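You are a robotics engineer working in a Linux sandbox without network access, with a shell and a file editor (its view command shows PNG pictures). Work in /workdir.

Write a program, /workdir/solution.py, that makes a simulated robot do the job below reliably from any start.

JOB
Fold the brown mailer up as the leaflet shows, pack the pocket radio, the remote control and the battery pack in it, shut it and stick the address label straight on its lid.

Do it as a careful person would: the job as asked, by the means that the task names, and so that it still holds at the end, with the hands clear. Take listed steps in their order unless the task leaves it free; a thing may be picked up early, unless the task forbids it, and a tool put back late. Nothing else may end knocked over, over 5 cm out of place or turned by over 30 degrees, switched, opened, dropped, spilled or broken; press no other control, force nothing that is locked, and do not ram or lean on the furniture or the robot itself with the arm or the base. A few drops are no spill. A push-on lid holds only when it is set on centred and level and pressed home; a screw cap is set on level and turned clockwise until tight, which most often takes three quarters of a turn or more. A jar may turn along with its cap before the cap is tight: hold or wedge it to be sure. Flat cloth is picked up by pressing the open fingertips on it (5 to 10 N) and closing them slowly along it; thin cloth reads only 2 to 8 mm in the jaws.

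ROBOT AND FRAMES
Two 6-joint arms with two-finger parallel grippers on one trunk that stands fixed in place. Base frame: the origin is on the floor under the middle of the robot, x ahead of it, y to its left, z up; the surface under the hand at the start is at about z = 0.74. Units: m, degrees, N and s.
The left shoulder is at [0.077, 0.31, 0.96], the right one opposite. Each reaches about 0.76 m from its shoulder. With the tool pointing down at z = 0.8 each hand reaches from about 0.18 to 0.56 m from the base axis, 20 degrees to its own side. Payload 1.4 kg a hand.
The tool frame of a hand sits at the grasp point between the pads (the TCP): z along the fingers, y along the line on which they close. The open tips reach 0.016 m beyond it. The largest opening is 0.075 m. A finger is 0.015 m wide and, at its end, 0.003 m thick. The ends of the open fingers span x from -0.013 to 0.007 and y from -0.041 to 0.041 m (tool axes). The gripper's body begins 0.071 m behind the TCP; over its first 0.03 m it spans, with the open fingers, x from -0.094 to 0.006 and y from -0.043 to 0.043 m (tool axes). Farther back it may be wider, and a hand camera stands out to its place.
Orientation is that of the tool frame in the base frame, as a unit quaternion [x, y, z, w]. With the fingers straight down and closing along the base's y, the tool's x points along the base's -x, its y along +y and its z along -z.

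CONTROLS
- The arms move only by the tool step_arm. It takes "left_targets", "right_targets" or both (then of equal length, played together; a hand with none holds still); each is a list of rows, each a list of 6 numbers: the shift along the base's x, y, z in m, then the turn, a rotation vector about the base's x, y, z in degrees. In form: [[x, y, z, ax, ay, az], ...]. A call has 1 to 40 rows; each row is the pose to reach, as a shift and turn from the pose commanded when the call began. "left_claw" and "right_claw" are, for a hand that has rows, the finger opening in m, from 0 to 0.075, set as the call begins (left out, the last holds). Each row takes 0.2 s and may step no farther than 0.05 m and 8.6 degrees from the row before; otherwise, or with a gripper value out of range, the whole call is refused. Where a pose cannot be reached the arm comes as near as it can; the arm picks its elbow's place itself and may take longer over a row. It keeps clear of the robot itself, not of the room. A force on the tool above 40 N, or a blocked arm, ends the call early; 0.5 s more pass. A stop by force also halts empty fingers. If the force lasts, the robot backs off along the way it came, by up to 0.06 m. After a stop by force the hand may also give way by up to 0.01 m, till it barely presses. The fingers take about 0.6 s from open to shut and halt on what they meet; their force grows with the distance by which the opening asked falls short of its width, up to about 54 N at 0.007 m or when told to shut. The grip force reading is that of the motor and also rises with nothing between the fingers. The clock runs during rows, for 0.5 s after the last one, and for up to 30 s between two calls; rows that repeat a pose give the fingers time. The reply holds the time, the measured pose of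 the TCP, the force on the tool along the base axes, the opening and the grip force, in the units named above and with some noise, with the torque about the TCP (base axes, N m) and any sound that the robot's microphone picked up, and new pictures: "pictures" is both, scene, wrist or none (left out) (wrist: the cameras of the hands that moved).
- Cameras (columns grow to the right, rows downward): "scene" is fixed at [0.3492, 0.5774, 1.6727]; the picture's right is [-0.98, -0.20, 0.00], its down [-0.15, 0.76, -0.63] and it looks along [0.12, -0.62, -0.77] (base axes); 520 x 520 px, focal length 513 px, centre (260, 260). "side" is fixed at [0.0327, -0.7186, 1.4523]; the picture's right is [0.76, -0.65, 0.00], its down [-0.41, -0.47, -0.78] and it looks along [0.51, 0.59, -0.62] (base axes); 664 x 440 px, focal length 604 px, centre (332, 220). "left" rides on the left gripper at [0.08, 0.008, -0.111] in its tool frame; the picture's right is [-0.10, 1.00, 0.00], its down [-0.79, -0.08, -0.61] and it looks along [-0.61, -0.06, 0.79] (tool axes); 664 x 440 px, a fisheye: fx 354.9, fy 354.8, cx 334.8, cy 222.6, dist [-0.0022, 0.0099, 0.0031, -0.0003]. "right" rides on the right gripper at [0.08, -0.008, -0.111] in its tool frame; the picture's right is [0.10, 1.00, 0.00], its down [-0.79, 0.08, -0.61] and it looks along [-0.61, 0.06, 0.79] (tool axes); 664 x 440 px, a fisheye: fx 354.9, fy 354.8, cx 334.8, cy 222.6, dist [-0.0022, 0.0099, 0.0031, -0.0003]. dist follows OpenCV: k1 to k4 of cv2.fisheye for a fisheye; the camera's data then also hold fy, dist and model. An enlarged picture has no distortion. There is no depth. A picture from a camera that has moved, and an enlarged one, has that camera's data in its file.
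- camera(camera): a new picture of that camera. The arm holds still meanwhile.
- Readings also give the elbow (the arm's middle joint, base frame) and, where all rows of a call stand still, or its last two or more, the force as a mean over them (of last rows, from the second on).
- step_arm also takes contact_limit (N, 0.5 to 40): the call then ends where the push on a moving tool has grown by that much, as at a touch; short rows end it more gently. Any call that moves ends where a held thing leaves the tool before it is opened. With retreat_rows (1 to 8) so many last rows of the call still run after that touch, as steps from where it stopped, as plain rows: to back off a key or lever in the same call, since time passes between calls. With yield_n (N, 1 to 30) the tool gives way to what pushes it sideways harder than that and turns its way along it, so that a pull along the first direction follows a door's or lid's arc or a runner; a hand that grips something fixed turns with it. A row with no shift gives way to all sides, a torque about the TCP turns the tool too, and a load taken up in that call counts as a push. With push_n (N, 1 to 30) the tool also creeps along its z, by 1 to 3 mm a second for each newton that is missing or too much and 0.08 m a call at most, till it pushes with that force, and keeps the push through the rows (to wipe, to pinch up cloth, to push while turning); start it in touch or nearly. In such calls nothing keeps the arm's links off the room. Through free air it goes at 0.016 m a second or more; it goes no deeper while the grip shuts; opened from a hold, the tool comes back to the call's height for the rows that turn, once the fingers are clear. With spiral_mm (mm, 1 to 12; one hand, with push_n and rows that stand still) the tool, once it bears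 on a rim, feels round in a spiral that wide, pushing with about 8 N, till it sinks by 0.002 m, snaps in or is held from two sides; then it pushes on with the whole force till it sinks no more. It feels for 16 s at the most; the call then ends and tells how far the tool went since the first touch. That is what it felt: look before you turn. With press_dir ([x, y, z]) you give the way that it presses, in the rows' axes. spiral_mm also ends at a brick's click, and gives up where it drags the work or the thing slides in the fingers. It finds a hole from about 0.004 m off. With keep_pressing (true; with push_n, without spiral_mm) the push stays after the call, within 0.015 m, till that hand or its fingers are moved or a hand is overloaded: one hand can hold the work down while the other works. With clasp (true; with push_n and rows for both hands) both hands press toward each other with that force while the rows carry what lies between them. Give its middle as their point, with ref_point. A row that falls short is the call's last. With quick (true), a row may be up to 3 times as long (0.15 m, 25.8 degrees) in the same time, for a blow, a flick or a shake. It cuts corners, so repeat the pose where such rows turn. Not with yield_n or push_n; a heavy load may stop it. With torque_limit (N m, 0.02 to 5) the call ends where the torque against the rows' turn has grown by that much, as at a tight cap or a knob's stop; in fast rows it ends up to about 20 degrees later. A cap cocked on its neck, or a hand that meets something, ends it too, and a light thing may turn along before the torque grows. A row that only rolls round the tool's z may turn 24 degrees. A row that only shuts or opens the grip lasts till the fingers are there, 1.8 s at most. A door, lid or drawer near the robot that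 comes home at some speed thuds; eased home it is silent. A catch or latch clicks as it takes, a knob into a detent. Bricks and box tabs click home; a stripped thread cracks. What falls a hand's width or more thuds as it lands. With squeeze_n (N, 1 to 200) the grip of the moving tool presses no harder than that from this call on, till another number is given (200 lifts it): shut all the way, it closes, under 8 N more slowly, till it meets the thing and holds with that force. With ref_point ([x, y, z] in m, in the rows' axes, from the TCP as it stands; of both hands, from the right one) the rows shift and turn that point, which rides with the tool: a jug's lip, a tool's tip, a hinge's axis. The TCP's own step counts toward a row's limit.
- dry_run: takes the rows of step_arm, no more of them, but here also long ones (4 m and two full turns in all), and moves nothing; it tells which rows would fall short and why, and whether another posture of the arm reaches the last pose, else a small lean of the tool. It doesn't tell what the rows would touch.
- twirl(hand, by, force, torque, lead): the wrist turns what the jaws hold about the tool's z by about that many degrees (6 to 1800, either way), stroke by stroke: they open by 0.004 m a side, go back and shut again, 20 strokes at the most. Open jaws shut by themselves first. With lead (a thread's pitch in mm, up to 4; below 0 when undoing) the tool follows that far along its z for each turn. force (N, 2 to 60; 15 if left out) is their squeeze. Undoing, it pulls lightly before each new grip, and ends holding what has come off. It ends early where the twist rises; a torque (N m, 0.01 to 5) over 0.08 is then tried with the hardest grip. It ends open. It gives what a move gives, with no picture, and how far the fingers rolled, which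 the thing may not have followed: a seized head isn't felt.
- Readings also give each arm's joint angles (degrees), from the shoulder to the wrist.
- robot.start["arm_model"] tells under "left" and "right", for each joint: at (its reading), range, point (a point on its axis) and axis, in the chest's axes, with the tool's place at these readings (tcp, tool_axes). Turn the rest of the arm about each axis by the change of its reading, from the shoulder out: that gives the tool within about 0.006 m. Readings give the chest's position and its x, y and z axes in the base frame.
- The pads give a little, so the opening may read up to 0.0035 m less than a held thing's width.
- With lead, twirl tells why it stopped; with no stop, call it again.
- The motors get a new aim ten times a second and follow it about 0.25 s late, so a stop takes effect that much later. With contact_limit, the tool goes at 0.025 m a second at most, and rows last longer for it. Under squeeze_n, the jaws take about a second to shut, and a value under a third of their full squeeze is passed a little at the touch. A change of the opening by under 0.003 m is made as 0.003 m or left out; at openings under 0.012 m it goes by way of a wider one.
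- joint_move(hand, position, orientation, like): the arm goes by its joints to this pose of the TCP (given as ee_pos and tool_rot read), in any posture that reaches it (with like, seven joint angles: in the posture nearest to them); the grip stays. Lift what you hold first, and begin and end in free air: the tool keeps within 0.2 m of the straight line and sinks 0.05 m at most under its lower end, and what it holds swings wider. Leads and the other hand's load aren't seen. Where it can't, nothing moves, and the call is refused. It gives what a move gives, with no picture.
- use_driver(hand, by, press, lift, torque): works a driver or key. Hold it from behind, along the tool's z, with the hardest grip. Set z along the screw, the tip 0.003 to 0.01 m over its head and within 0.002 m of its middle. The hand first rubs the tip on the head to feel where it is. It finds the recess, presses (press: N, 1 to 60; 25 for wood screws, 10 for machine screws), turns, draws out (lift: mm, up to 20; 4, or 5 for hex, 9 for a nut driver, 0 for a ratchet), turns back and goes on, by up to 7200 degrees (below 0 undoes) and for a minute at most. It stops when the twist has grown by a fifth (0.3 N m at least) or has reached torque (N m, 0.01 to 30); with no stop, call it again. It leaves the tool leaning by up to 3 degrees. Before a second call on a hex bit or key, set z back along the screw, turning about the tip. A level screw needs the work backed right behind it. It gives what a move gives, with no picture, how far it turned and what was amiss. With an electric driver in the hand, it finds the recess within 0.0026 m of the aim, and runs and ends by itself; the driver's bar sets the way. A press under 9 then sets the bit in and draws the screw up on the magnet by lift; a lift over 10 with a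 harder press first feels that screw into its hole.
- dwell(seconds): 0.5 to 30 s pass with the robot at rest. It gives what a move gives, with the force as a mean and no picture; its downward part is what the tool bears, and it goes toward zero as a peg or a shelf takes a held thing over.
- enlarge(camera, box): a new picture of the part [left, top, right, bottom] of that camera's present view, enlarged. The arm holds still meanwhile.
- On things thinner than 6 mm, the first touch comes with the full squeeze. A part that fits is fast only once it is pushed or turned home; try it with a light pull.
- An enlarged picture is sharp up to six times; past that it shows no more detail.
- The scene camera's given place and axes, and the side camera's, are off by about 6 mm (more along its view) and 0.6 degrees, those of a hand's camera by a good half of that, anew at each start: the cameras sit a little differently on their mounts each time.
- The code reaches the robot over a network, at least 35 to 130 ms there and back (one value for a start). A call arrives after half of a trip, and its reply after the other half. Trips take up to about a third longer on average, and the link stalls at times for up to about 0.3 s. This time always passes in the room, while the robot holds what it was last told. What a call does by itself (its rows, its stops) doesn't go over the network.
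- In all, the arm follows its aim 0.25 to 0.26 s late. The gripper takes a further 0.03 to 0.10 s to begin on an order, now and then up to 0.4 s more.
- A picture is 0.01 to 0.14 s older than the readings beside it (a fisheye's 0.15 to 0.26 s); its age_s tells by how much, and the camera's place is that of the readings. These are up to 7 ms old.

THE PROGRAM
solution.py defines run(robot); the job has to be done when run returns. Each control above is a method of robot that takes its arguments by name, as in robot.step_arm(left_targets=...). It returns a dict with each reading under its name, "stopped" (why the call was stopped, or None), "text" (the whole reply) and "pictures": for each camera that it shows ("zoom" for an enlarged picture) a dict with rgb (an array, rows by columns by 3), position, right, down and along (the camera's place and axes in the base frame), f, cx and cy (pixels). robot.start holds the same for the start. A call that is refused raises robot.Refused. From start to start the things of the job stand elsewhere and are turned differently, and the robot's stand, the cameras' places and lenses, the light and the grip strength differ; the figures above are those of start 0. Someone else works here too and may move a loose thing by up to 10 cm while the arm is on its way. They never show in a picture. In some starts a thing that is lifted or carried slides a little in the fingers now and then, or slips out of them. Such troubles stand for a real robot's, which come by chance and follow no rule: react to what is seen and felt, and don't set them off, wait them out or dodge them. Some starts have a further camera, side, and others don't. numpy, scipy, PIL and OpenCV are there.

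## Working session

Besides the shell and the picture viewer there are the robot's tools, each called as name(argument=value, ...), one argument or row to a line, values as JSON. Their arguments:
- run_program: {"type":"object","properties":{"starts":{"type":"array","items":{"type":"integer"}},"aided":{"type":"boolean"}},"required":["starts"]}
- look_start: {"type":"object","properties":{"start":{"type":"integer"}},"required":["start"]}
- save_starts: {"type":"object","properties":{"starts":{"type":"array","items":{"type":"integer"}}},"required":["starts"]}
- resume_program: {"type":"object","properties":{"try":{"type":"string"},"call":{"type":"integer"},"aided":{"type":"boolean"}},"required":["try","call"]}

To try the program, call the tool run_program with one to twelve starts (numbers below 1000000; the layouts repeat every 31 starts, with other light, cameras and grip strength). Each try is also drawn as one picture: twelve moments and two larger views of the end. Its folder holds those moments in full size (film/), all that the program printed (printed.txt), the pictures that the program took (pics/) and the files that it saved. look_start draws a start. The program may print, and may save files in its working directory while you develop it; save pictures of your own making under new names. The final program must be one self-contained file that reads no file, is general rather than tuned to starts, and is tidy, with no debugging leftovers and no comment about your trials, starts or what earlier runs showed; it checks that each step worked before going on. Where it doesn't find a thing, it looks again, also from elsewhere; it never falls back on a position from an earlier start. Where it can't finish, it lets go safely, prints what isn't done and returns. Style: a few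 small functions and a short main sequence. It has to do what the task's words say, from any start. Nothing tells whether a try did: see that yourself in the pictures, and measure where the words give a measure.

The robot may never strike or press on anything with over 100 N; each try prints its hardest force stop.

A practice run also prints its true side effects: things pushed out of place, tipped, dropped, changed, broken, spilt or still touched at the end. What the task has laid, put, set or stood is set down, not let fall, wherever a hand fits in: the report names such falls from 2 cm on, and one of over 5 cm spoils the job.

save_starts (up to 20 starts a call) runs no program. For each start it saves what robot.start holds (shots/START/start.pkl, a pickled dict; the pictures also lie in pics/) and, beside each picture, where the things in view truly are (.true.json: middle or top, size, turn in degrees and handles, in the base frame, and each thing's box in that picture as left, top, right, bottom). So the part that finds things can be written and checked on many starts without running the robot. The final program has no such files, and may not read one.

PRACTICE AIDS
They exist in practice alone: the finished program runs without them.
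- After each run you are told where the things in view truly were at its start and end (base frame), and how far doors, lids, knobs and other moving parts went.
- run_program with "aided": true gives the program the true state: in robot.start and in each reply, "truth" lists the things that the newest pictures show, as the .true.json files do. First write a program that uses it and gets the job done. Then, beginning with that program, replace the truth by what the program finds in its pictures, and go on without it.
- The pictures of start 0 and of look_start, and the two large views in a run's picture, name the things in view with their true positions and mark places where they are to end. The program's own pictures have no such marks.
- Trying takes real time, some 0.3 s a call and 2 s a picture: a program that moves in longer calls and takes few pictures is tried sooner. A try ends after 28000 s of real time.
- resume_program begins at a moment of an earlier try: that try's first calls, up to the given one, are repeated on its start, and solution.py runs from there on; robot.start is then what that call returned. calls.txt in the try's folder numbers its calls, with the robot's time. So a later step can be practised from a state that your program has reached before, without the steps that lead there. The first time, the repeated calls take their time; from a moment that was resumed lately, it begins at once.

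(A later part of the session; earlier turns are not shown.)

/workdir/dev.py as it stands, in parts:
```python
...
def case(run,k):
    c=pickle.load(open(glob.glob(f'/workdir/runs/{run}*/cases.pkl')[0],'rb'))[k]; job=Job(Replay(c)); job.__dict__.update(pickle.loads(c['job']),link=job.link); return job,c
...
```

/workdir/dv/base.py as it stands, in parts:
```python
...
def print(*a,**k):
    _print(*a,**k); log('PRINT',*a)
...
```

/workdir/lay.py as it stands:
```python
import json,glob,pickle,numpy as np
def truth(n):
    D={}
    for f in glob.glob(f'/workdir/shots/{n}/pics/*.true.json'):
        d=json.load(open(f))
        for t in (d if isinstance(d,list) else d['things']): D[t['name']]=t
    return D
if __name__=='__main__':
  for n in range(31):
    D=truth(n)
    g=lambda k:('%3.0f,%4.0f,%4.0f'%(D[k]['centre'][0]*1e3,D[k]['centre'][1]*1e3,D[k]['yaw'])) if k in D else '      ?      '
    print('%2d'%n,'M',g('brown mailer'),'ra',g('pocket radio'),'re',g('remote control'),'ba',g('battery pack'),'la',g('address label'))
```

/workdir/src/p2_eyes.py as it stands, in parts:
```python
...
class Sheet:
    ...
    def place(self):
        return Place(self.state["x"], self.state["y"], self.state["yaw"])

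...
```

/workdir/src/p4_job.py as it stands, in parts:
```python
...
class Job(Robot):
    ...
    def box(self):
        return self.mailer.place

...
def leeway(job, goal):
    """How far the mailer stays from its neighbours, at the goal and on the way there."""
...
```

run_program(
  starts=[0,2,3,4,6,9,11,12],
  aided=true,
)

```text
start 0: the program ran to its end; ended at 880 s after 510 calls; force stops 0; side effects: none; picture: runs/135_start0/film.png
truly, at the start (base frame, m): brown mailer middle [0.453, -0.14, 0.741], turned -129.0 degrees; pocket radio middle [0.407, 0.209, 0.748], turned -94.0 degrees; brown mailer inside top [0.456, -0.143, 0.743], turned -129.0 degrees; remote control middle [0.486, 0.251, 0.748], turned -89.0 degrees; battery pack middle [0.594, 0.232, 0.748], turned -75.0 degrees; address label middle [0.534, -0.466, 0.815], turned -98.0 degrees; brown mailer right front ear middle [0.311, -0.179, 0.741], turned to -0.0 degrees (shut 90.0, open 0.0); brown mailer right outer wall middle [0.37, -0.244, 0.741], turned to -0.0 degrees (shut 90.0, open 0.0); brown mailer right wall top middle [0.346, -0.273, 0.741], turned to -0.0 degrees (shut 90.0, open 0.0); brown mailer front wall middle [0.384, -0.085, 0.741], turned to 0.0 degrees (shut 90.0, open 0.0); brown mailer right inner wall middle [0.323, -0.301, 0.741], turned to 0.0 degrees (shut 90.0, open 0.0); brown mailer right back ear middle [0.446, -0.287, 0.741], turned to 0.0 degrees (shut 90.0, open 0.0); brown mailer back wall middle [0.521, -0.195, 0.741], turned to -0.0 degrees (shut 90.0, open 0.0); brown mailer left front ear middle [0.459, 0.007, 0.741], turned to -0.0 degrees (shut 90.0, open 0.0); brown mailer left outer wall middle [0.535, -0.037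, 0.741], turned to -0.0 degrees (shut 90.0, open 0.0); brown mailer right lid wing middle [0.518, -0.337, 0.741], turned to 0.0 degrees (shut 90.0, open 0.0)
truly, at the end (base frame, m): address label middle [0.437, -0.01, 0.809], turned -60.0 degrees; brown mailer left wall top middle [0.382, 0.088, 0.81], turned to 85.0 degrees (shut 90.0, open 0.0); brown mailer right wall top middle [0.477, -0.076, 0.81], turned to 85.7 degrees (shut 90.0, open 0.0); brown mailer right front ear middle [0.451, -0.092, 0.774], turned to 89.5 degrees (shut 90.0, open 0.0); brown mailer left outer wall middle [0.38, 0.091, 0.776], turned to 89.6 degrees (shut 90.0, open 0.0); brown mailer left lid wing middle [0.387, 0.082, 0.782], turned to 89.1 degrees (shut 90.0, open 0.0); brown mailer left inner wall middle [0.384, 0.085, 0.777], turned to 94.4 degrees (shut 90.0, open 0.0); brown mailer right outer wall middle [0.479, -0.079, 0.776], turned to 89.6 degrees (shut 90.0, open 0.0); brown mailer right lid wing middle [0.475, -0.069, 0.782], turned to 89.1 degrees (shut 90.0, open 0.0); brown mailer right inner wall middle [0.475, -0.073, 0.777], turned to 93.7 degrees (shut 90.0, open 0.0); brown mailer front wall middle [0.383, -0.021, 0.775], turned to 89.3 degrees (shut 90.0, open 0.0); brown mailer tuck flap middle [0.385, -0.02, 0.774], turned to 88.1 degrees (shut 90.0, open 0.0); brown mailer lid middle [0.43, 0.006, 0.807], turned to 91.5 degrees (shut 90.0, open 0.0); brown mailer back wall middle [0.476, 0.033, 0.776], turned to 91.0 degrees (shut 90.0, open 0.0); label feeder middle [0.571, -0.472, 0.777], turned -98.0 degrees; teal shorts middle [0.639, 0.509, 0.776], its own corners (two of the hem, then the upper outer ends) [[0.589, 0.521, 0.741], [0.595, 0.403,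 0.741], [0.705, 0.391, 0.744], [0.727, 0.54, 0.742]], the middle of its top edge [0.659, 0.433, 0.741], 18% lying open
truly, parts that move: brown mailer right front ear turns from 90 (shut) to 0 (open) degrees: -0 at the start, -78.8 to 164.5 on the way, 89.5 at the end; brown mailer right outer wall turns from 90 (shut) to 0 (open) degrees: -0 at the start, -0 to 90.4 on the way, 89.6 at the end; brown mailer right wall top turns from 90 (shut) to 0 (open) degrees: -0 at the start, -0.3 to 99.4 on the way, 85.7 at the end; brown mailer front wall turns from 90 (shut) to 0 (open) degrees: 0 at the start, -2.7 to 161.8 on the way, 89.3 at the end; brown mailer right inner wall turns from 90 (shut) to 0 (open) degrees: 0 at the start, -0.2 to 110.8 on the way, 93.7 at the end; brown mailer right back ear turns from 90 (shut) to 0 (open) degrees: 0 at the start, 0 to 145.7 on the way, 89.5 at the end; brown mailer back wall turns from 90 (shut) to 0 (open) degrees: -0 at the start, -0 to 110.1 on the way, 91 at the end; brown mailer left front ear turns from 90 (shut) to 0 (open) degrees: -0 at the start, -78.8 to 165.1 on the way, 89.5 at the end
pack: the battery pack is not where it was
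all done 506 calls

start 2: the program ran to its end; ended at 873 s after 506 calls; force stops 0; side effects: none; picture: runs/135_start2/film.png
truly, at the start (base frame, m): brown mailer middle [0.409, -0.117, 0.741], turned -87.0 degrees; pocket radio middle [0.41, 0.188, 0.748], turned -93.0 degrees; brown mailer inside top [0.413, -0.116, 0.743], turned -87.0 degrees; remote control middle [0.496, 0.21, 0.748], turned -99.0 degrees; battery pack middle [0.588, 0.146, 0.748], turned -115.0 degrees; address label middle [0.504, -0.5, 0.815], turned -99.0 degrees; brown mailer front wall middle [0.321, -0.121, 0.741], turned to 0.0 degrees (shut 90.0, open 0.0); brown mailer right front ear middle [0.329, -0.24, 0.741], turned to -0.0 degrees (shut 90.0, open 0.0); brown mailer left front ear middle [0.317, -0.002, 0.741], turned to -0.0 degrees (shut 90.0, open 0.0); brown mailer right outer wall middle [0.416, -0.249, 0.741], turned to -0.0 degrees (shut 90.0, open 0.0); brown mailer left outer wall middle [0.402, 0.016, 0.741], turned to -0.0 degrees (shut 90.0, open 0.0); brown mailer right wall top middle [0.418, -0.286, 0.741], turned to 0.0 degrees (shut 90.0, open 0.0); brown mailer back wall middle [0.497, -0.112, 0.741], turned to -0.0 degrees (shut 90.0, open 0.0); brown mailer left wall top middle [0.4, 0.053, 0.741], turned to 0.0 degrees (shut 90.0, open 0.0); brown mailer right back ear middle [0.502, -0.231, 0.741], turned to 0.0 degrees (shut 90.0, open 0.0); brown mailer right inner wall middle [0.419, -0.323, 0.741], turned to 0.0 degrees (shut 90.0, open 0.0)
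truly, at the end (base frame, m): address label middle [0.437, -0.015, 0.809], turned -70.0 degrees; brown mailer left wall top middle [0.395, 0.094, 0.81], turned to 84.2 degrees (shut 90.0, open 0.0); brown mailer right wall top middle [0.462, -0.085, 0.81], turned to 84.3 degrees (shut 90.0, open 0.0); brown mailer left outer wall middle [0.394, 0.097, 0.776], turned to 89.6 degrees (shut 90.0, open 0.0); brown mailer left lid wing middle [0.4, 0.087, 0.782], turned to 89.1 degrees (shut 90.0, open 0.0); brown mailer left inner wall middle [0.397, 0.09, 0.777], turned to 95.2 degrees (shut 90.0, open 0.0); brown mailer right outer wall middle [0.463, -0.088, 0.776], turned to 89.6 degrees (shut 90.0, open 0.0); brown mailer right lid wing middle [0.461, -0.077, 0.782], turned to 89.1 degrees (shut 90.0, open 0.0); brown mailer right inner wall middle [0.461, -0.081, 0.777], turned to 95.1 degrees (shut 90.0, open 0.0); brown mailer lid middle [0.429, 0.004, 0.807], turned to 91.4 degrees (shut 90.0, open 0.0); brown mailer front wall middle [0.378, -0.015, 0.775], turned to 89.3 degrees (shut 90.0, open 0.0); brown mailer tuck flap middle [0.381, -0.014, 0.774], turned to 88.2 degrees (shut 90.0, open 0.0); brown mailer back wall middle [0.479, 0.023, 0.776], turned to 91.1 degrees (shut 90.0, open 0.0); label feeder middle [0.541, -0.506, 0.777], turned -99.0 degrees; teal shorts middle [0.639, 0.459, 0.776], its own corners (two of the hem, then the upper outer ends) [[0.589, 0.472, 0.741], [0.594, 0.354, 0.741], [0.705, 0.341, 0.744], [0.727, 0.49, 0.742]], the middle of its top edge [0.659, 0.384, 0.741], 18% lying open
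truly, parts that move: brown mailer front wall turns from 90 (shut) to 0 (open) degrees: 0 at the start, -2.8 to 161.9 on the way, 89.3 at the end; brown mailer right front ear turns from 90 (shut) to 0 (open) degrees: -0 at the start, -78.9 to 164.3 on the way, 89.5 at the end; brown mailer left front ear turns from 90 (shut) to 0 (open) degrees: -0 at the start, -78.9 to 163.9 on the way, 89.5 at the end; brown mailer right outer wall turns from 90 (shut) to 0 (open) degrees: -0 at the start, -0 to 90.4 on the way, 89.6 at the end; brown mailer left outer wall turns from 90 (shut) to 0 (open) degrees: -0 at the start, -0 to 90.4 on the way, 89.6 at the end; brown mailer right wall top turns from 90 (shut) to 0 (open) degrees: 0 at the start, -0.2 to 99.2 on the way, 84.3 at the end; brown mailer back wall turns from 90 (shut) to 0 (open) degrees: -0 at the start, -0.3 to 110.4 on the way, 91.1 at the end; brown mailer left wall top turns from 90 (shut) to 0 (open) degrees: 0 at the start, -0.8 to 99.2 on the way, 84.2 at the end
all done 502 calls

start 3: the program ran to its end; ended at 482 s after 331 calls; force stops 0; side effects: none; picture: runs/135_start3/film.png
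truly, at the start (base frame, m): brown mailer middle [0.389, -0.014, 0.741], turned -63.0 degrees; pocket radio middle [0.342, 0.296, 0.748], turned -126.0 degrees; brown mailer inside top [0.392, -0.012, 0.743], turned -63.0 degrees; remote control middle [0.447, 0.323, 0.748], turned -91.0 degrees; battery pack middle [0.548, 0.296, 0.748], turned -84.0 degrees; address label middle [0.487, -0.308, 0.815], turned -94.0 degrees; brown mailer left inner wall middle [0.295, 0.17, 0.741], turned to 0.0 degrees (shut 90.0, open 0.0); brown mailer left wall top middle [0.311, 0.137, 0.741], turned to 0.0 degrees (shut 90.0, open 0.0); brown mailer left outer wall middle [0.328, 0.104, 0.741], turned to -0.0 degrees (shut 90.0, open 0.0); brown mailer left back ear middle [0.412, 0.131, 0.741], turned to 0.0 degrees (shut 90.0, open 0.0); brown mailer left front ear middle [0.258, 0.052, 0.741], turned to -0.0 degrees (shut 90.0, open 0.0); brown mailer left lid wing middle [0.493, 0.165, 0.741], turned to 0.0 degrees (shut 90.0, open 0.0); label feeder middle [0.525, -0.31, 0.777], turned -94.0 degrees; duster middle [0.495, -0.572, 0.761], its own corners [[0.571, -0.52, 0.741], [0.575, -0.598, 0.741], [0.419, -0.607, 0.741], [0.524, -0.53, 0.768]], 23% lying open; brown mailer back wall middle [0.467, 0.026, 0.741], turned to -0.0 degrees (shut 90.0, open 0.0); brown mailer right front ear middle [0.366, -0.159, 0.741], turned to -0.0 degrees (shut 90.0, open 0.0)
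truly, at the end (base frame, m): brown mailer middle [0.382, -0.028, 0.742], turned -70.0 degrees; pocket radio middle [0.342, 0.296, 0.748], turned -126.0 degrees; brown mailer inside top [0.386, -0.027, 0.743], turned -70.0 degrees; remote control middle [0.447, 0.323, 0.748], turned -91.0 degrees; battery pack middle [0.548, 0.296, 0.748], turned -84.0 degrees; address label middle [0.487, -0.308, 0.815], turned -94.0 degrees; brown mailer left wall top middle [0.323, 0.131, 0.742], turned to 0.1 degrees (shut 90.0, open 0.0); brown mailer left outer wall middle [0.336, 0.096, 0.742], turned to 0.1 degrees (shut 90.0, open 0.0); brown mailer left inner wall middle [0.31, 0.165, 0.742], turned to -0.0 degrees (shut 90.0, open 0.0); brown mailer left back ear middle [0.422, 0.113, 0.742], turned to 0.3 degrees (shut 90.0, open 0.0); brown mailer right front ear middle [0.342, -0.17, 0.742], turned to 0.7 degrees (shut 90.0, open 0.0); brown mailer left front ear middle [0.259, 0.053, 0.742], turned to 0.3 degrees (shut 90.0, open 0.0); brown mailer right inner wall middle [0.454, -0.222, 0.742], turned to 0.3 degrees (shut 90.0, open 0.0); brown mailer right wall top middle [0.441, -0.187, 0.742], turned to 0.3 degrees (shut 90.0, open 0.0); brown mailer right outer wall middle [0.428, -0.152, 0.742], turned to 0.0 degrees (shut 90.0, open 0.0); label feeder middle [0.525, -0.311, 0.777], turned -94.0 degrees
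truly, parts that move: brown mailer left inner wall turns from 90 (shut) to 0 (open) degrees: 0 at the start, -0.1 to 0.1 on the way, -0 at the end; brown mailer left wall top turns from 90 (shut) to 0 (open) degrees: 0 at the start, 0 to 0.2 on the way, 0.1 at the end; brown mailer left outer wall turns from 90 (shut) to 0 (open) degrees: -0 at the start, -0 to 0.2 on the way, 0.1 at the end; brown mailer left back ear turns from 90 (shut) to 0 (open) degrees: 0 at the start, 0 to 0.4 on the way, 0.3 at the end; brown mailer left front ear turns from 90 (shut) to 0 (open) degrees: -0 at the start, -0 to 0.3 on the way, 0.3 at the end; brown mailer left lid wing turns from 90 (shut) to 0 (open) degrees: 0 at the start, 0 to 0.3 on the way, 0.3 at the end; brown mailer back wall turns from 90 (shut) to 0 (open) degrees: -0 at the start, -0.1 to -0 on the way, 0 at the end; brown mailer right front ear turns from 90 (shut) to 0 (open) degrees: -0 at the start, -0 to 0.7 on the way, 0.7 at the end
raise_walls: the mailer would not slide into place
raise_walls: the mailer would not slide into place
raise_walls: the mailer would not slide into place
raise_walls: the mailer would not slide into place
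raise_walls: the mailer would not slide into place
FAILED 1 raise_walls the mailer would not slide into place

start 4: the program ran to its end; ended at 909 s after 506 calls; force stops 0; side effects: none; picture: runs/135_start4/film.png
truly, at the start (base frame, m): brown mailer middle [0.308, -0.177, 0.741], turned -99.0 degrees; pocket radio middle [0.282, 0.183, 0.748], turned -70.0 degrees; brown mailer inside top [0.312, -0.178, 0.743], turned -99.0 degrees; remote control middle [0.381, 0.214, 0.748], turned -89.0 degrees; battery pack middle [0.452, 0.145, 0.748], turned -79.0 degrees; address label middle [0.397, -0.51, 0.815], turned -84.0 degrees; brown mailer left inner wall middle [0.342, 0.027, 0.741], turned to 0.0 degrees (shut 90.0, open 0.0); brown mailer back wall middle [0.395, -0.191, 0.741], turned to -0.0 degrees (shut 90.0, open 0.0); brown mailer left wall top middle [0.336, -0.009, 0.741], turned to 0.0 degrees (shut 90.0, open 0.0); brown mailer left front ear middle [0.242, -0.046, 0.741], turned to -0.0 degrees (shut 90.0, open 0.0); brown mailer left outer wall middle [0.33, -0.046, 0.741], turned to -0.0 degrees (shut 90.0, open 0.0); brown mailer right back ear middle [0.374, -0.308, 0.741], turned to 0.0 degrees (shut 90.0, open 0.0); brown mailer right outer wall middle [0.287, -0.308, 0.741], turned to -0.0 degrees (shut 90.0, open 0.0); brown mailer front wall middle [0.222, -0.163, 0.741], turned to 0.0 degrees (shut 90.0, open 0.0); brown mailer lid middle [0.481, -0.205, 0.741], turned to -0.0 degrees (shut 90.0, open 0.0); brown mailer right wall top middle [0.281, -0.345, 0.741], turned to 0.0 degrees (shut 90.0, open 0.0)
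truly, at the end (base frame, m): address label middle [0.44, -0.03, 0.809], turned -72.0 degrees; brown mailer right wall top middle [0.462, -0.102, 0.81], turned to 84.3 degrees (shut 90.0, open 0.0); brown mailer left wall top middle [0.4, 0.078, 0.81], turned to 85.4 degrees (shut 90.0, open 0.0); brown mailer right outer wall middle [0.463, -0.106, 0.776], turned to 89.6 degrees (shut 90.0, open 0.0); brown mailer left outer wall middle [0.399, 0.081, 0.776], turned to 89.6 degrees (shut 90.0, open 0.0); brown mailer right lid wing middle [0.461, -0.095, 0.782], turned to 89.1 degrees (shut 90.0, open 0.0); brown mailer right inner wall middle [0.461, -0.099, 0.777], turned to 95.0 degrees (shut 90.0, open 0.0); brown mailer left lid wing middle [0.404, 0.071, 0.782], turned to 89.1 degrees (shut 90.0, open 0.0); brown mailer left inner wall middle [0.401, 0.074, 0.777], turned to 94.0 degrees (shut 90.0, open 0.0); brown mailer lid middle [0.431, -0.012, 0.807], turned to 91.4 degrees (shut 90.0, open 0.0); brown mailer front wall middle [0.379, -0.03, 0.775], turned to 89.3 degrees (shut 90.0, open 0.0); brown mailer tuck flap middle [0.382, -0.029, 0.774], turned to 88.2 degrees (shut 90.0, open 0.0); brown mailer back wall middle [0.481, 0.005, 0.776], turned to 91.1 degrees (shut 90.0, open 0.0); label feeder middle [0.435, -0.506, 0.777], turned -84.0 degrees; teal shorts middle [0.539, 0.459, 0.776], its own corners (two of the hem, then the upper outer ends) [[0.489, 0.471, 0.741], [0.495, 0.353, 0.741], [0.605, 0.341, 0.744], [0.627, 0.49, 0.742]], the middle of its top edge [0.559, 0.383, 0.741], 18% lying open; mailer leaflet middle [0.789, -0.174, 0.873], turned -93.0 degrees
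truly, parts that move: brown mailer left inner wall turns from 90 (shut) to 0 (open) degrees: 0 at the start, -0.5 to 111.2 on the way, 94 at the end; brown mailer back wall turns from 90 (shut) to 0 (open) degrees: -0 at the start, -0.2 to 110.3 on the way, 91.1 at the end; brown mailer left wall top turns from 90 (shut) to 0 (open) degrees: 0 at the start, -0.7 to 99.2 on the way, 85.4 at the end; brown mailer left front ear turns from 90 (shut) to 0 (open) degrees: -0 at the start, -78.9 to 164.1 on the way, 89.5 at the end; brown mailer left outer wall turns from 90 (shut) to 0 (open) degrees: -0 at the start, -0 to 90.4 on the way, 89.6 at the end; brown mailer right back ear turns from 90 (shut) to 0 (open) degrees: 0 at the start, 0 to 146.1 on the way, 89.5 at the end; brown mailer right outer wall turns from 90 (shut) to 0 (open) degrees: -0 at the start, -0 to 90.4 on the way, 89.6 at the end; brown mailer front wall turns from 90 (shut) to 0 (open) degrees: 0 at the start, -1.3 to 161.9 on the way, 89.3 at the end
all done 502 calls

start 6: the program ran to its end; ended at 900 s after 522 calls; force stops 0; side effects: none; picture: runs/135_start6/film.png
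truly, at the start (base frame, m): brown mailer middle [0.429, -0.142, 0.741], turned -69.0 degrees; pocket radio middle [0.387, 0.153, 0.748], turned -112.0 degrees; brown mailer inside top [0.432, -0.141, 0.743], turned -69.0 degrees; remote control middle [0.477, 0.2, 0.748], turned -95.0 degrees; battery pack middle [0.549, 0.162, 0.748], turned -62.0 degrees; address label middle [0.479, -0.516, 0.815], turned -94.0 degrees; brown mailer front wall middle [0.347, -0.174, 0.741], turned to 0.0 degrees (shut 90.0, open 0.0); brown mailer right front ear middle [0.391, -0.284, 0.741], turned to -0.0 degrees (shut 90.0, open 0.0); brown mailer right outer wall middle [0.476, -0.266, 0.741], turned to -0.0 degrees (shut 90.0, open 0.0); brown mailer right wall top middle [0.49, -0.301, 0.741], turned to 0.0 degrees (shut 90.0, open 0.0); brown mailer right inner wall middle [0.503, -0.335, 0.741], turned to 0.0 degrees (shut 90.0, open 0.0); brown mailer right back ear middle [0.552, -0.222, 0.741], turned to 0.0 degrees (shut 90.0, open 0.0); brown mailer back wall middle [0.511, -0.11, 0.741], turned to -0.0 degrees (shut 90.0, open 0.0); brown mailer left front ear middle [0.305, -0.062, 0.741], turned to -0.0 degrees (shut 90.0, open 0.0); brown mailer left outer wall middle [0.381, -0.018, 0.741], turned to -0.0 degrees (shut 90.0, open 0.0); brown mailer left wall top middle [0.368, 0.016, 0.741], turned to 0.0 degrees (shut 90.0, open 0.0)
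truly, at the end (base frame, m): address label middle [0.432, -0.022, 0.809], turned -70.0 degrees; brown mailer left wall top middle [0.393, 0.085, 0.81], turned to 85.2 degrees (shut 90.0, open 0.0); brown mailer right wall top middle [0.457, -0.094, 0.81], turned to 83.7 degrees (shut 90.0, open 0.0); brown mailer left outer wall middle [0.392, 0.088, 0.776], turned to 89.6 degrees (shut 90.0, open 0.0); brown mailer left lid wing middle [0.397, 0.079, 0.782], turned to 89.1 degrees (shut 90.0, open 0.0); brown mailer left inner wall middle [0.394, 0.082, 0.777], turned to 94.2 degrees (shut 90.0, open 0.0); brown mailer right outer wall middle [0.458, -0.097, 0.776], turned to 89.6 degrees (shut 90.0, open 0.0); brown mailer right lid wing middle [0.456, -0.086, 0.782], turned to 89.1 degrees (shut 90.0, open 0.0); brown mailer right inner wall middle [0.456, -0.09, 0.777], turned to 95.7 degrees (shut 90.0, open 0.0); brown mailer lid middle [0.425, -0.004, 0.807], turned to 91.5 degrees (shut 90.0, open 0.0); brown mailer front wall middle [0.374, -0.023, 0.775], turned to 89.3 degrees (shut 90.0, open 0.0); brown mailer tuck flap middle [0.376, -0.022, 0.774], turned to 88.1 degrees (shut 90.0, open 0.0); brown mailer back wall middle [0.475, 0.014, 0.776], turned to 91.0 degrees (shut 90.0, open 0.0); label feeder middle [0.516, -0.519, 0.777], turned -94.0 degrees; teal shorts middle [0.639, 0.459, 0.776], its own corners (two of the hem, then the upper outer ends) [[0.589, 0.471, 0.741], [0.595, 0.353, 0.741], [0.705, 0.341, 0.744], [0.727, 0.49, 0.742]], the middle of its top edge [0.659, 0.383, 0.741], 18% lying open
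truly, parts that move: brown mailer front wall turns from 90 (shut) to 0 (open) degrees: 0 at the start, -2.3 to 162.1 on the way, 89.3 at the end; brown mailer right front ear turns from 90 (shut) to 0 (open) degrees: -0 at the start, -78.9 to 164.9 on the way, 89.5 at the end; brown mailer right outer wall turns from 90 (shut) to 0 (open) degrees: -0 at the start, -0 to 90.4 on the way, 89.6 at the end; brown mailer right wall top turns from 90 (shut) to 0 (open) degrees: 0 at the start, 0 to 99.5 on the way, 83.7 at the end; brown mailer right inner wall turns from 90 (shut) to 0 (open) degrees: 0 at the start, -0.1 to 111 on the way, 95.7 at the end; brown mailer right back ear turns from 90 (shut) to 0 (open) degrees: 0 at the start, 0 to 145.2 on the way, 89.5 at the end; brown mailer back wall turns from 90 (shut) to 0 (open) degrees: -0 at the start, -0.3 to 110.3 on the way, 91 at the end; brown mailer left front ear turns from 90 (shut) to 0 (open) degrees: -0 at the start, -78.9 to 165.3 on the way, 89.5 at the end
all done 518 calls

start 9: the program ran to its end; ended at 862 s after 526 calls; force stops 0; side effects: none; picture: runs/135_start9/film.png
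truly, at the start (base frame, m): brown mailer middle [0.421, -0.152, 0.741], turned -131.0 degrees; pocket radio middle [0.346, 0.181, 0.748], turned -77.0 degrees; brown mailer inside top [0.425, -0.155, 0.743], turned -131.0 degrees; remote control middle [0.424, 0.21, 0.748], turned -97.0 degrees; battery pack middle [0.535, 0.143, 0.748], turned -104.0 degrees; address label middle [0.469, -0.514, 0.815], turned -72.0 degrees; brown mailer right outer wall middle [0.334, -0.252, 0.741], turned to -0.0 degrees (shut 90.0, open 0.0); brown mailer right wall top middle [0.31, -0.28, 0.741], turned to 0.0 degrees (shut 90.0, open 0.0); brown mailer right front ear middle [0.278, -0.185, 0.741], turned to -0.0 degrees (shut 90.0, open 0.0); brown mailer right inner wall middle [0.286, -0.308, 0.741], turned to 0.0 degrees (shut 90.0, open 0.0); brown mailer right back ear middle [0.408, -0.299, 0.741], turned to 0.0 degrees (shut 90.0, open 0.0); brown mailer front wall middle [0.355, -0.094, 0.741], turned to 0.0 degrees (shut 90.0, open 0.0); brown mailer back wall middle [0.488, -0.21, 0.741], turned to -0.0 degrees (shut 90.0, open 0.0); brown mailer right lid wing middle [0.479, -0.351, 0.741], turned to 0.0 degrees (shut 90.0, open 0.0); brown mailer lid middle [0.553, -0.267, 0.741], turned to -0.0 degrees (shut 90.0, open 0.0); teal shorts middle [0.589, 0.459, 0.776], its own corners (two of the hem, then the upper outer ends) [[0.539, 0.471, 0.741], [0.545, 0.353, 0.741], [0.655, 0.341, 0.744], [0.677, 0.49, 0.742]], the middle of its top edge [0.609, 0.383, 0.741], 18% lying open
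truly, at the end (base frame, m): address label middle [0.469, -0.514, 0.815], turned -72.0 degrees; label feeder middle [0.505, -0.503, 0.777], turned -72.0 degrees; duster middle [0.495, -0.722, 0.761], its own corners [[0.571, -0.67, 0.741], [0.575, -0.748, 0.741], [0.419, -0.757, 0.741], [0.524, -0.68, 0.768]], 23% lying open; teal shorts middle [0.589, 0.459, 0.776], its own corners (two of the hem, then the upper outer ends) [[0.539, 0.471, 0.741], [0.545, 0.353, 0.741], [0.655, 0.341, 0.744], [0.677, 0.49, 0.742]], the middle of its top edge [0.609, 0.383, 0.741], 18% lying open
truly, parts that move: brown mailer right outer wall turns from 90 (shut) to 0 (open) degrees: -0 at the start, -0 to 90.4 on the way, 89.6 at the end; brown mailer right wall top turns from 90 (shut) to 0 (open) degrees: 0 at the start, -0.2 to 99.5 on the way, 85.2 at the end; brown mailer right front ear turns from 90 (shut) to 0 (open) degrees: -0 at the start, -78.9 to 164.2 on the way, 89.5 at the end; brown mailer right inner wall turns from 90 (shut) to 0 (open) degrees: 0 at the start, -0.1 to 110.6 on the way, 94.2 at the end; brown mailer right back ear turns from 90 (shut) to 0 (open) degrees: 0 at the start, 0 to 147.9 on the way, 89.5 at the end; brown mailer front wall turns from 90 (shut) to 0 (open) degrees: 0 at the start, -2.2 to 162 on the way, 89.4 at the end; brown mailer back wall turns from 90 (shut) to 0 (open) degrees: -0 at the start, -0.2 to 110.2 on the way, 91 at the end; brown mailer right lid wing turns from 90 (shut) to 0 (open) degrees: 0 at the start, 0 to 100.2 on the way, 89.1 at the end
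lay_label: the label is not where it was
lay_label: the label is not where it was
lay_label: the label is not where it was
lay_label: the label is not where it was
lay_label: the label is not where it was
FAILED 8 lay_label the label is not where it was

start 11: the program ran to its end; ended at 886 s after 511 calls; force stops 0; side effects: none; picture: runs/135_start11/film.png
truly, at the start (base frame, m): brown mailer middle [0.466, -0.055, 0.741], turned -100.0 degrees; pocket radio middle [0.404, 0.333, 0.748], turned -87.0 degrees; brown mailer inside top [0.47, -0.056, 0.743], turned -100.0 degrees; remote control middle [0.49, 0.34, 0.748], turned -94.0 degrees; battery pack middle [0.57, 0.271, 0.748], turned -62.0 degrees; address label middle [0.532, -0.379, 0.815], turned -61.0 degrees; brown mailer left front ear middle [0.402, 0.077, 0.741], turned to -0.0 degrees (shut 90.0, open 0.0); brown mailer left inner wall middle [0.503, 0.148, 0.741], turned to 0.0 degrees (shut 90.0, open 0.0); brown mailer left wall top middle [0.497, 0.112, 0.741], turned to 0.0 degrees (shut 90.0, open 0.0); brown mailer left outer wall middle [0.49, 0.075, 0.741], turned to -0.0 degrees (shut 90.0, open 0.0); brown mailer right inner wall middle [0.428, -0.259, 0.741], turned to 0.0 degrees (shut 90.0, open 0.0); brown mailer right wall top middle [0.435, -0.222, 0.741], turned to 0.0 degrees (shut 90.0, open 0.0); brown mailer front wall middle [0.379, -0.039, 0.741], turned to 0.0 degrees (shut 90.0, open 0.0); brown mailer left back ear middle [0.572, 0.046, 0.741], turned to 0.0 degrees (shut 90.0, open 0.0); label feeder middle [0.565, -0.36, 0.777], turned -61.0 degrees; duster middle [0.545, -0.572, 0.761], its own corners [[0.621, -0.52, 0.741], [0.625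, -0.598, 0.741], [0.469, -0.607, 0.741], [0.574, -0.53, 0.768]], 23% lying open
truly, at the end (base frame, m): address label middle [0.437, -0.012, 0.809], turned -72.0 degrees; brown mailer left wall top middle [0.395, 0.092, 0.81], turned to 84.5 degrees (shut 90.0, open 0.0); brown mailer right wall top middle [0.459, -0.087, 0.81], turned to 85.5 degrees (shut 90.0, open 0.0); brown mailer left outer wall middle [0.394, 0.095, 0.776], turned to 89.6 degrees (shut 90.0, open 0.0); brown mailer left lid wing middle [0.4, 0.085, 0.782], turned to 89.1 degrees (shut 90.0, open 0.0); brown mailer left inner wall middle [0.397, 0.089, 0.777], turned to 94.9 degrees (shut 90.0, open 0.0); brown mailer right outer wall middle [0.461, -0.09, 0.776], turned to 89.6 degrees (shut 90.0, open 0.0); brown mailer right lid wing middle [0.458, -0.079, 0.782], turned to 89.1 degrees (shut 90.0, open 0.0); brown mailer right inner wall middle [0.458, -0.084, 0.777], turned to 93.9 degrees (shut 90.0, open 0.0); brown mailer lid middle [0.428, 0.003, 0.807], turned to 91.4 degrees (shut 90.0, open 0.0); brown mailer front wall middle [0.376, -0.016, 0.775], turned to 89.3 degrees (shut 90.0, open 0.0); brown mailer tuck flap middle [0.379, -0.015, 0.774], turned to 88.2 degrees (shut 90.0, open 0.0); brown mailer back wall middle [0.478, 0.02, 0.776], turned to 91.1 degrees (shut 90.0, open 0.0); label feeder middle [0.565, -0.36, 0.777], turned -60.0 degrees; duster middle [0.546, -0.572, 0.76], its own corners [[0.621, -0.52, 0.741], [0.626, -0.598, 0.741], [0.468, -0.61, 0.741], [0.574, -0.529, 0.76]], 23% lying open
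truly, parts that move: brown mailer left front ear turns from 90 (shut) to 0 (open) degrees: -0 at the start, -78.9 to 163.8 on the way, 89.5 at the end; brown mailer left inner wall turns from 90 (shut) to 0 (open) degrees: 0 at the start, -0.1 to 110 on the way, 94.9 at the end; brown mailer left wall top turns from 90 (shut) to 0 (open) degrees: 0 at the start, -0.1 to 98.6 on the way, 84.5 at the end; brown mailer left outer wall turns from 90 (shut) to 0 (open) degrees: -0 at the start, -0 to 90.4 on the way, 89.6 at the end; brown mailer right inner wall turns from 90 (shut) to 0 (open) degrees: 0 at the start, -0.1 to 110.8 on the way, 93.9 at the end; brown mailer right wall top turns from 90 (shut) to 0 (open) degrees: 0 at the start, -0.1 to 99.4 on the way, 85.5 at the end; brown mailer front wall turns from 90 (shut) to 0 (open) degrees: 0 at the start, -1.8 to 162.2 on the way, 89.3 at the end; brown mailer left back ear turns from 90 (shut) to 0 (open) degrees: 0 at the start, 0 to 144 on the way, 89.5 at the end
pack: the fingers missed the remote control
all done 507 calls

start 12: the program ran to its end; ended at 879 s after 497 calls; force stops 0; side effects: none; picture: runs/135_start12/film.png
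truly, at the start (base frame, m): brown mailer middle [0.339, -0.135, 0.741], turned -74.0 degrees; pocket radio middle [0.257, 0.16, 0.748], turned -88.0 degrees; brown mailer inside top [0.343, -0.134, 0.743], turned -74.0 degrees; remote control middle [0.415, 0.179, 0.748], turned -83.0 degrees; battery pack middle [0.474, 0.138, 0.748], turned -89.0 degrees; address label middle [0.444, -0.49, 0.815], turned -90.0 degrees; brown mailer front wall middle [0.255, -0.16, 0.741], turned to 0.0 degrees (shut 90.0, open 0.0); brown mailer right front ear middle [0.289, -0.274, 0.741], turned to -0.0 degrees (shut 90.0, open 0.0); brown mailer right outer wall middle [0.376, -0.262, 0.741], turned to -0.0 degrees (shut 90.0, open 0.0); teal shorts middle [0.539, 0.459, 0.776], its own corners (two of the hem, then the upper outer ends) [[0.489, 0.471, 0.741], [0.495, 0.353, 0.741], [0.605, 0.341, 0.744], [0.627, 0.49, 0.742]], the middle of its top edge [0.559, 0.383, 0.741], 18% lying open; brown mailer left front ear middle [0.223, -0.045, 0.741], turned to -0.0 degrees (shut 90.0, open 0.0); brown mailer right wall top middle [0.386, -0.298, 0.741], turned to 0.0 degrees (shut 90.0, open 0.0); brown mailer back wall middle [0.424, -0.111, 0.741], turned to -0.0 degrees (shut 90.0, open 0.0); brown mailer left outer wall middle [0.302, -0.008, 0.741], turned to -0.0 degrees (shut 90.0, open 0.0); brown mailer right back ear middle [0.455, -0.225, 0.741], turned to 0.0 degrees (shut 90.0, open 0.0); brown mailer right inner wall middle [0.397, -0.334, 0.741], turned to 0.0 degrees (shut 90.0, open 0.0)
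truly, at the end (base frame, m): address label middle [0.436, -0.013, 0.809], turned -71.0 degrees; brown mailer left wall top middle [0.397, 0.09, 0.81], turned to 83.8 degrees (shut 90.0, open 0.0); brown mailer right wall top middle [0.463, -0.088, 0.81], turned to 83.2 degrees (shut 90.0, open 0.0); brown mailer left outer wall middle [0.395, 0.094, 0.776], turned to 89.6 degrees (shut 90.0, open 0.0); brown mailer left lid wing middle [0.401, 0.084, 0.782], turned to 89.1 degrees (shut 90.0, open 0.0); brown mailer left inner wall middle [0.398, 0.087, 0.777], turned to 95.5 degrees (shut 90.0, open 0.0); brown mailer right outer wall middle [0.464, -0.091, 0.776], turned to 89.6 degrees (shut 90.0, open 0.0); brown mailer right lid wing middle [0.462, -0.08, 0.782], turned to 89.1 degrees (shut 90.0, open 0.0); brown mailer right inner wall middle [0.462, -0.084, 0.777], turned to 96.1 degrees (shut 90.0, open 0.0); brown mailer lid middle [0.43, 0.001, 0.807], turned to 91.4 degrees (shut 90.0, open 0.0); brown mailer front wall middle [0.379, -0.018, 0.775], turned to 89.3 degrees (shut 90.0, open 0.0); brown mailer tuck flap middle [0.382, -0.017, 0.774], turned to 88.2 degrees (shut 90.0, open 0.0); brown mailer back wall middle [0.48, 0.02, 0.776], turned to 91.1 degrees (shut 90.0, open 0.0); label feeder middle [0.481, -0.491, 0.777], turned -90.0 degrees; teal shorts middle [0.539, 0.459, 0.776], its own corners (two of the hem, then the upper outer ends) [[0.489, 0.471, 0.741], [0.495, 0.353, 0.741], [0.605, 0.341, 0.744], [0.627, 0.49, 0.742]], the middle of its top edge [0.559, 0.383, 0.741], 18% lying open; mailer leaflet middle [0.786, -0.163, 0.873], turned -92.0 degrees
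truly, parts that move: brown mailer front wall turns from 90 (shut) to 0 (open) degrees: 0 at the start, -2.5 to 162.1 on the way, 89.3 at the end; brown mailer right front ear turns from 90 (shut) to 0 (open) degrees: -0 at the start, -78.9 to 164.6 on the way, 89.5 at the end; brown mailer right outer wall turns from 90 (shut) to 0 (open) degrees: -0 at the start, -0 to 90.4 on the way, 89.6 at the end; brown mailer left front ear turns from 90 (shut) to 0 (open) degrees: -0 at the start, -78.9 to 165.7 on the way, 89.5 at the end; brown mailer right wall top turns from 90 (shut) to 0 (open) degrees: 0 at the start, -0.2 to 99.4 on the way, 83.2 at the end; brown mailer back wall turns from 90 (shut) to 0 (open) degrees: -0 at the start, -0.3 to 110.4 on the way, 91.1 at the end; brown mailer left outer wall turns from 90 (shut) to 0 (open) degrees: -0 at the start, -0 to 90.4 on the way, 89.6 at the end; brown mailer right back ear turns from 90 (shut) to 0 (open) degrees: 0 at the start, 0 to 148.3 on the way, 89.5 at the end
all done 493 calls
```

```bash
cd /workdir; ./sm 135 | sed 's/ [A-Za-z]*=[-0-9]*//g; s/PRINT//' | cut -c1-170
```

```text
== 135_start0 marks: 1:30 2:127 3:162 4:197 5:250 6:292 7:395 8:453 9:495 10:506 .0
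#359  pack: the battery pack is not where it was
#502  all done 506 calls
#502 END [430. 6. -60.] adla[17. -2. 69.]+0 pora[ 1. 6. 11.]-1 reco[-1. 9. 27.]+0
== 135_start11 marks: 1:26 2:124 3:159 4:194 5:247 6:289 7:396 8:454 9:496 10:507 .7
#332  pack: the fingers missed the remote control
#503  all done 507 calls
#503 END [427. 2. -70.] adla[17. 5. 69.]-2 pora[ 2. 9. 11.]+0 reco[-0. 9. 27.]+1 bapa[ 1. 8. 42.]+0
== 135_start12 marks: 1:32 2:130 3:165 4:200 5:253 6:293 7:382 8:440 9:482 10:493 .6
#489  all done 493 calls
#489 END [430. 1. -70.] adla[15. 1. 69.]-1 pora[-3. 6. 11.]-1 reco[-0. 5. 27.]+0 bapa[-5. 8. 42.]+0
== 135_start2 marks: 1:36 2:134 3:169 4:204 5:257 6:299 7:391 8:449 9:491 10:502 .1
#498  all done 502 calls
#498 END [429. 4. -70.] adla[21. 1. 69.]+0 pora[ 1. 7. 11.]+0 reco[-1. 8. 27.]+0 bapa[-3. 10. 42.]-88
== 135_start3 marks: 1:30 .8
#85  raise_walls: the mailer would not slide into place
#145  raise_walls: the mailer would not slide into place
#205  raise_walls: the mailer would not slide into place
#265  raise_walls: the mailer would not slide into place
#325  raise_walls: the mailer would not slide into place
#325  FAILED 1 raise_walls the mailer would not slide into place
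#325 END [382. -28. -70.] adla[299. 3. 75.]-24 pora[-318. 73. 8.]-56 reco[-308. 181. 8.]-21 bapa[-248. 267. 8.]-14
== 135_start4 marks: 1:42 2:139 3:174 4:209 5:262 6:302 7:391 8:449 9:491 10:502 .8
#498  all done 502 calls
#498 END [431. -12. -71.] adla[20. 3. 69.]-1 pora[-4. 7. 11.]+0 reco[-14. 7. 27.]-1 bapa[-1. 6. 42.]-1
== 135_start6 marks: 1:36 2:134 3:169 4:204 5:257 6:299 7:391 8:449 9:507 10:518 .4
#514  all done 518 calls
#514 END [425. -4. -70.] adla[19. 0. 69.]+0 pora[-5. 5. 11.]-1 reco[-2. 5. 27.]-1 bapa[ 2. 5. 42.]+1
== 135_start9 marks: 1:40 2:146 3:181 4:216 5:269 6:309 7:400 8:458 .8
#473  lay_label: the label is not where it was
#485  lay_label: the label is not where it was
#497  lay_label: the label is not where it was
#509  lay_label: the label is not where it was
#521  lay_label: the label is not where it was
#521  FAILED 8 lay_label the label is not where it was
#521 END [430. -3. -61.] adla[ 466. -214. 75.]-11 pora[ 4. 7. 11.]+0 reco[-1. 9. 27.]+0 bapa[ 3. 7. 42.]+0
```

```bash
cd /workdir && grep -E "NEAR.*lies_at|FIND.*label" runs/135_start9/log.txt | tail -6 | cut -c1-120; grep -h "NEAR.*lies_at:831" runs/135_start{0,2,4,6,11,12}/log.txt | awk '{print}' | grep -n "" | awk -F: '{print $2":"$3}' | cut -c1-70 | awk 'NR%1==0' | grep -v "True \[.*m0.[6-9]" | head -20; ./sl 135 5 | grep -A5 start3; cat > t1.py <<'EOF'
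from dev import *
job,c=case('135_start3',3)
job.fold.update(c['after']); print(job.box.pose, job.edge, job.label.place.pose)
for y in range(-60,61,20):
    print(y, leeway(job,(392,job.fold['y']+y,-90)).round())
EOF
python3 t1.py
```

```text
NEAR 62 lies_at:833<label_on_lid:1777<lay_label: True [ 87.8 -89. ] -73 m0.17
FIND 63 1 address label [ 473.8 -515.   -70.5] [ 4.8 -1.   1.5]
NEAR 65 lies_at:833<peel_label:1764<lay_label:18 True [  3.3 -16.3] -69 m0.48
NEAR 67 lies_at:833<label_on_lid:1777<lay_label: True [ 87.8 -89.1] -73 m0.16
FIND 68 1 address label [ 472.5 -514.7  -70.6] [ 3.5 -0.7  1.4]
NEAR 70 lies_at:833<peel_label:1764<lay_label:18 True [  4.1 -14.7] -70 m0.51
== runs/135_start3
LOOK 2 #33 lay_out:949 m0.98 0.2s [389.6 -16. -63. ] > [391. -15.4 -62.9] err [2. -1.4 0.1] 
 #38 t52 slide_flat:940 L[-38 34 2]>[-56 28 3] o20.1 f[6 2 -9] s9 R[170 -105 8]>[172 -105 4] o19.4 f[-1 -9 4] s4 
LOOK 3 #42 lay_out:956 m0.97 0.5s [389.7 -70.8 -87.9] > [393.1 -25.7 -68. ] err [2.1 -1.7 0. ] 
 #47 t66 slide_flat:940 L[-48 32 2]>[-64 28 3] o20.4 f[6 2 -9] s9 R[169 -92 8]>[172 -96 4] o20.1 f[0 -4 -2] s5 
LOOK 4 #51 lay_out:956 m0.97 0.5s [389.6 -75.7 -90. ] > [393.1 -26. -68.6] err [2.1 -2. 0.4] 
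[393.08 -25.65 -67.96] 246.0 [ 488.12 -314.15  -93.93]
-60 -4.0
-40 -3.0
-20 -4.0
0 -4.0
20 -2.0
40 -3.0
60 -4.0
```

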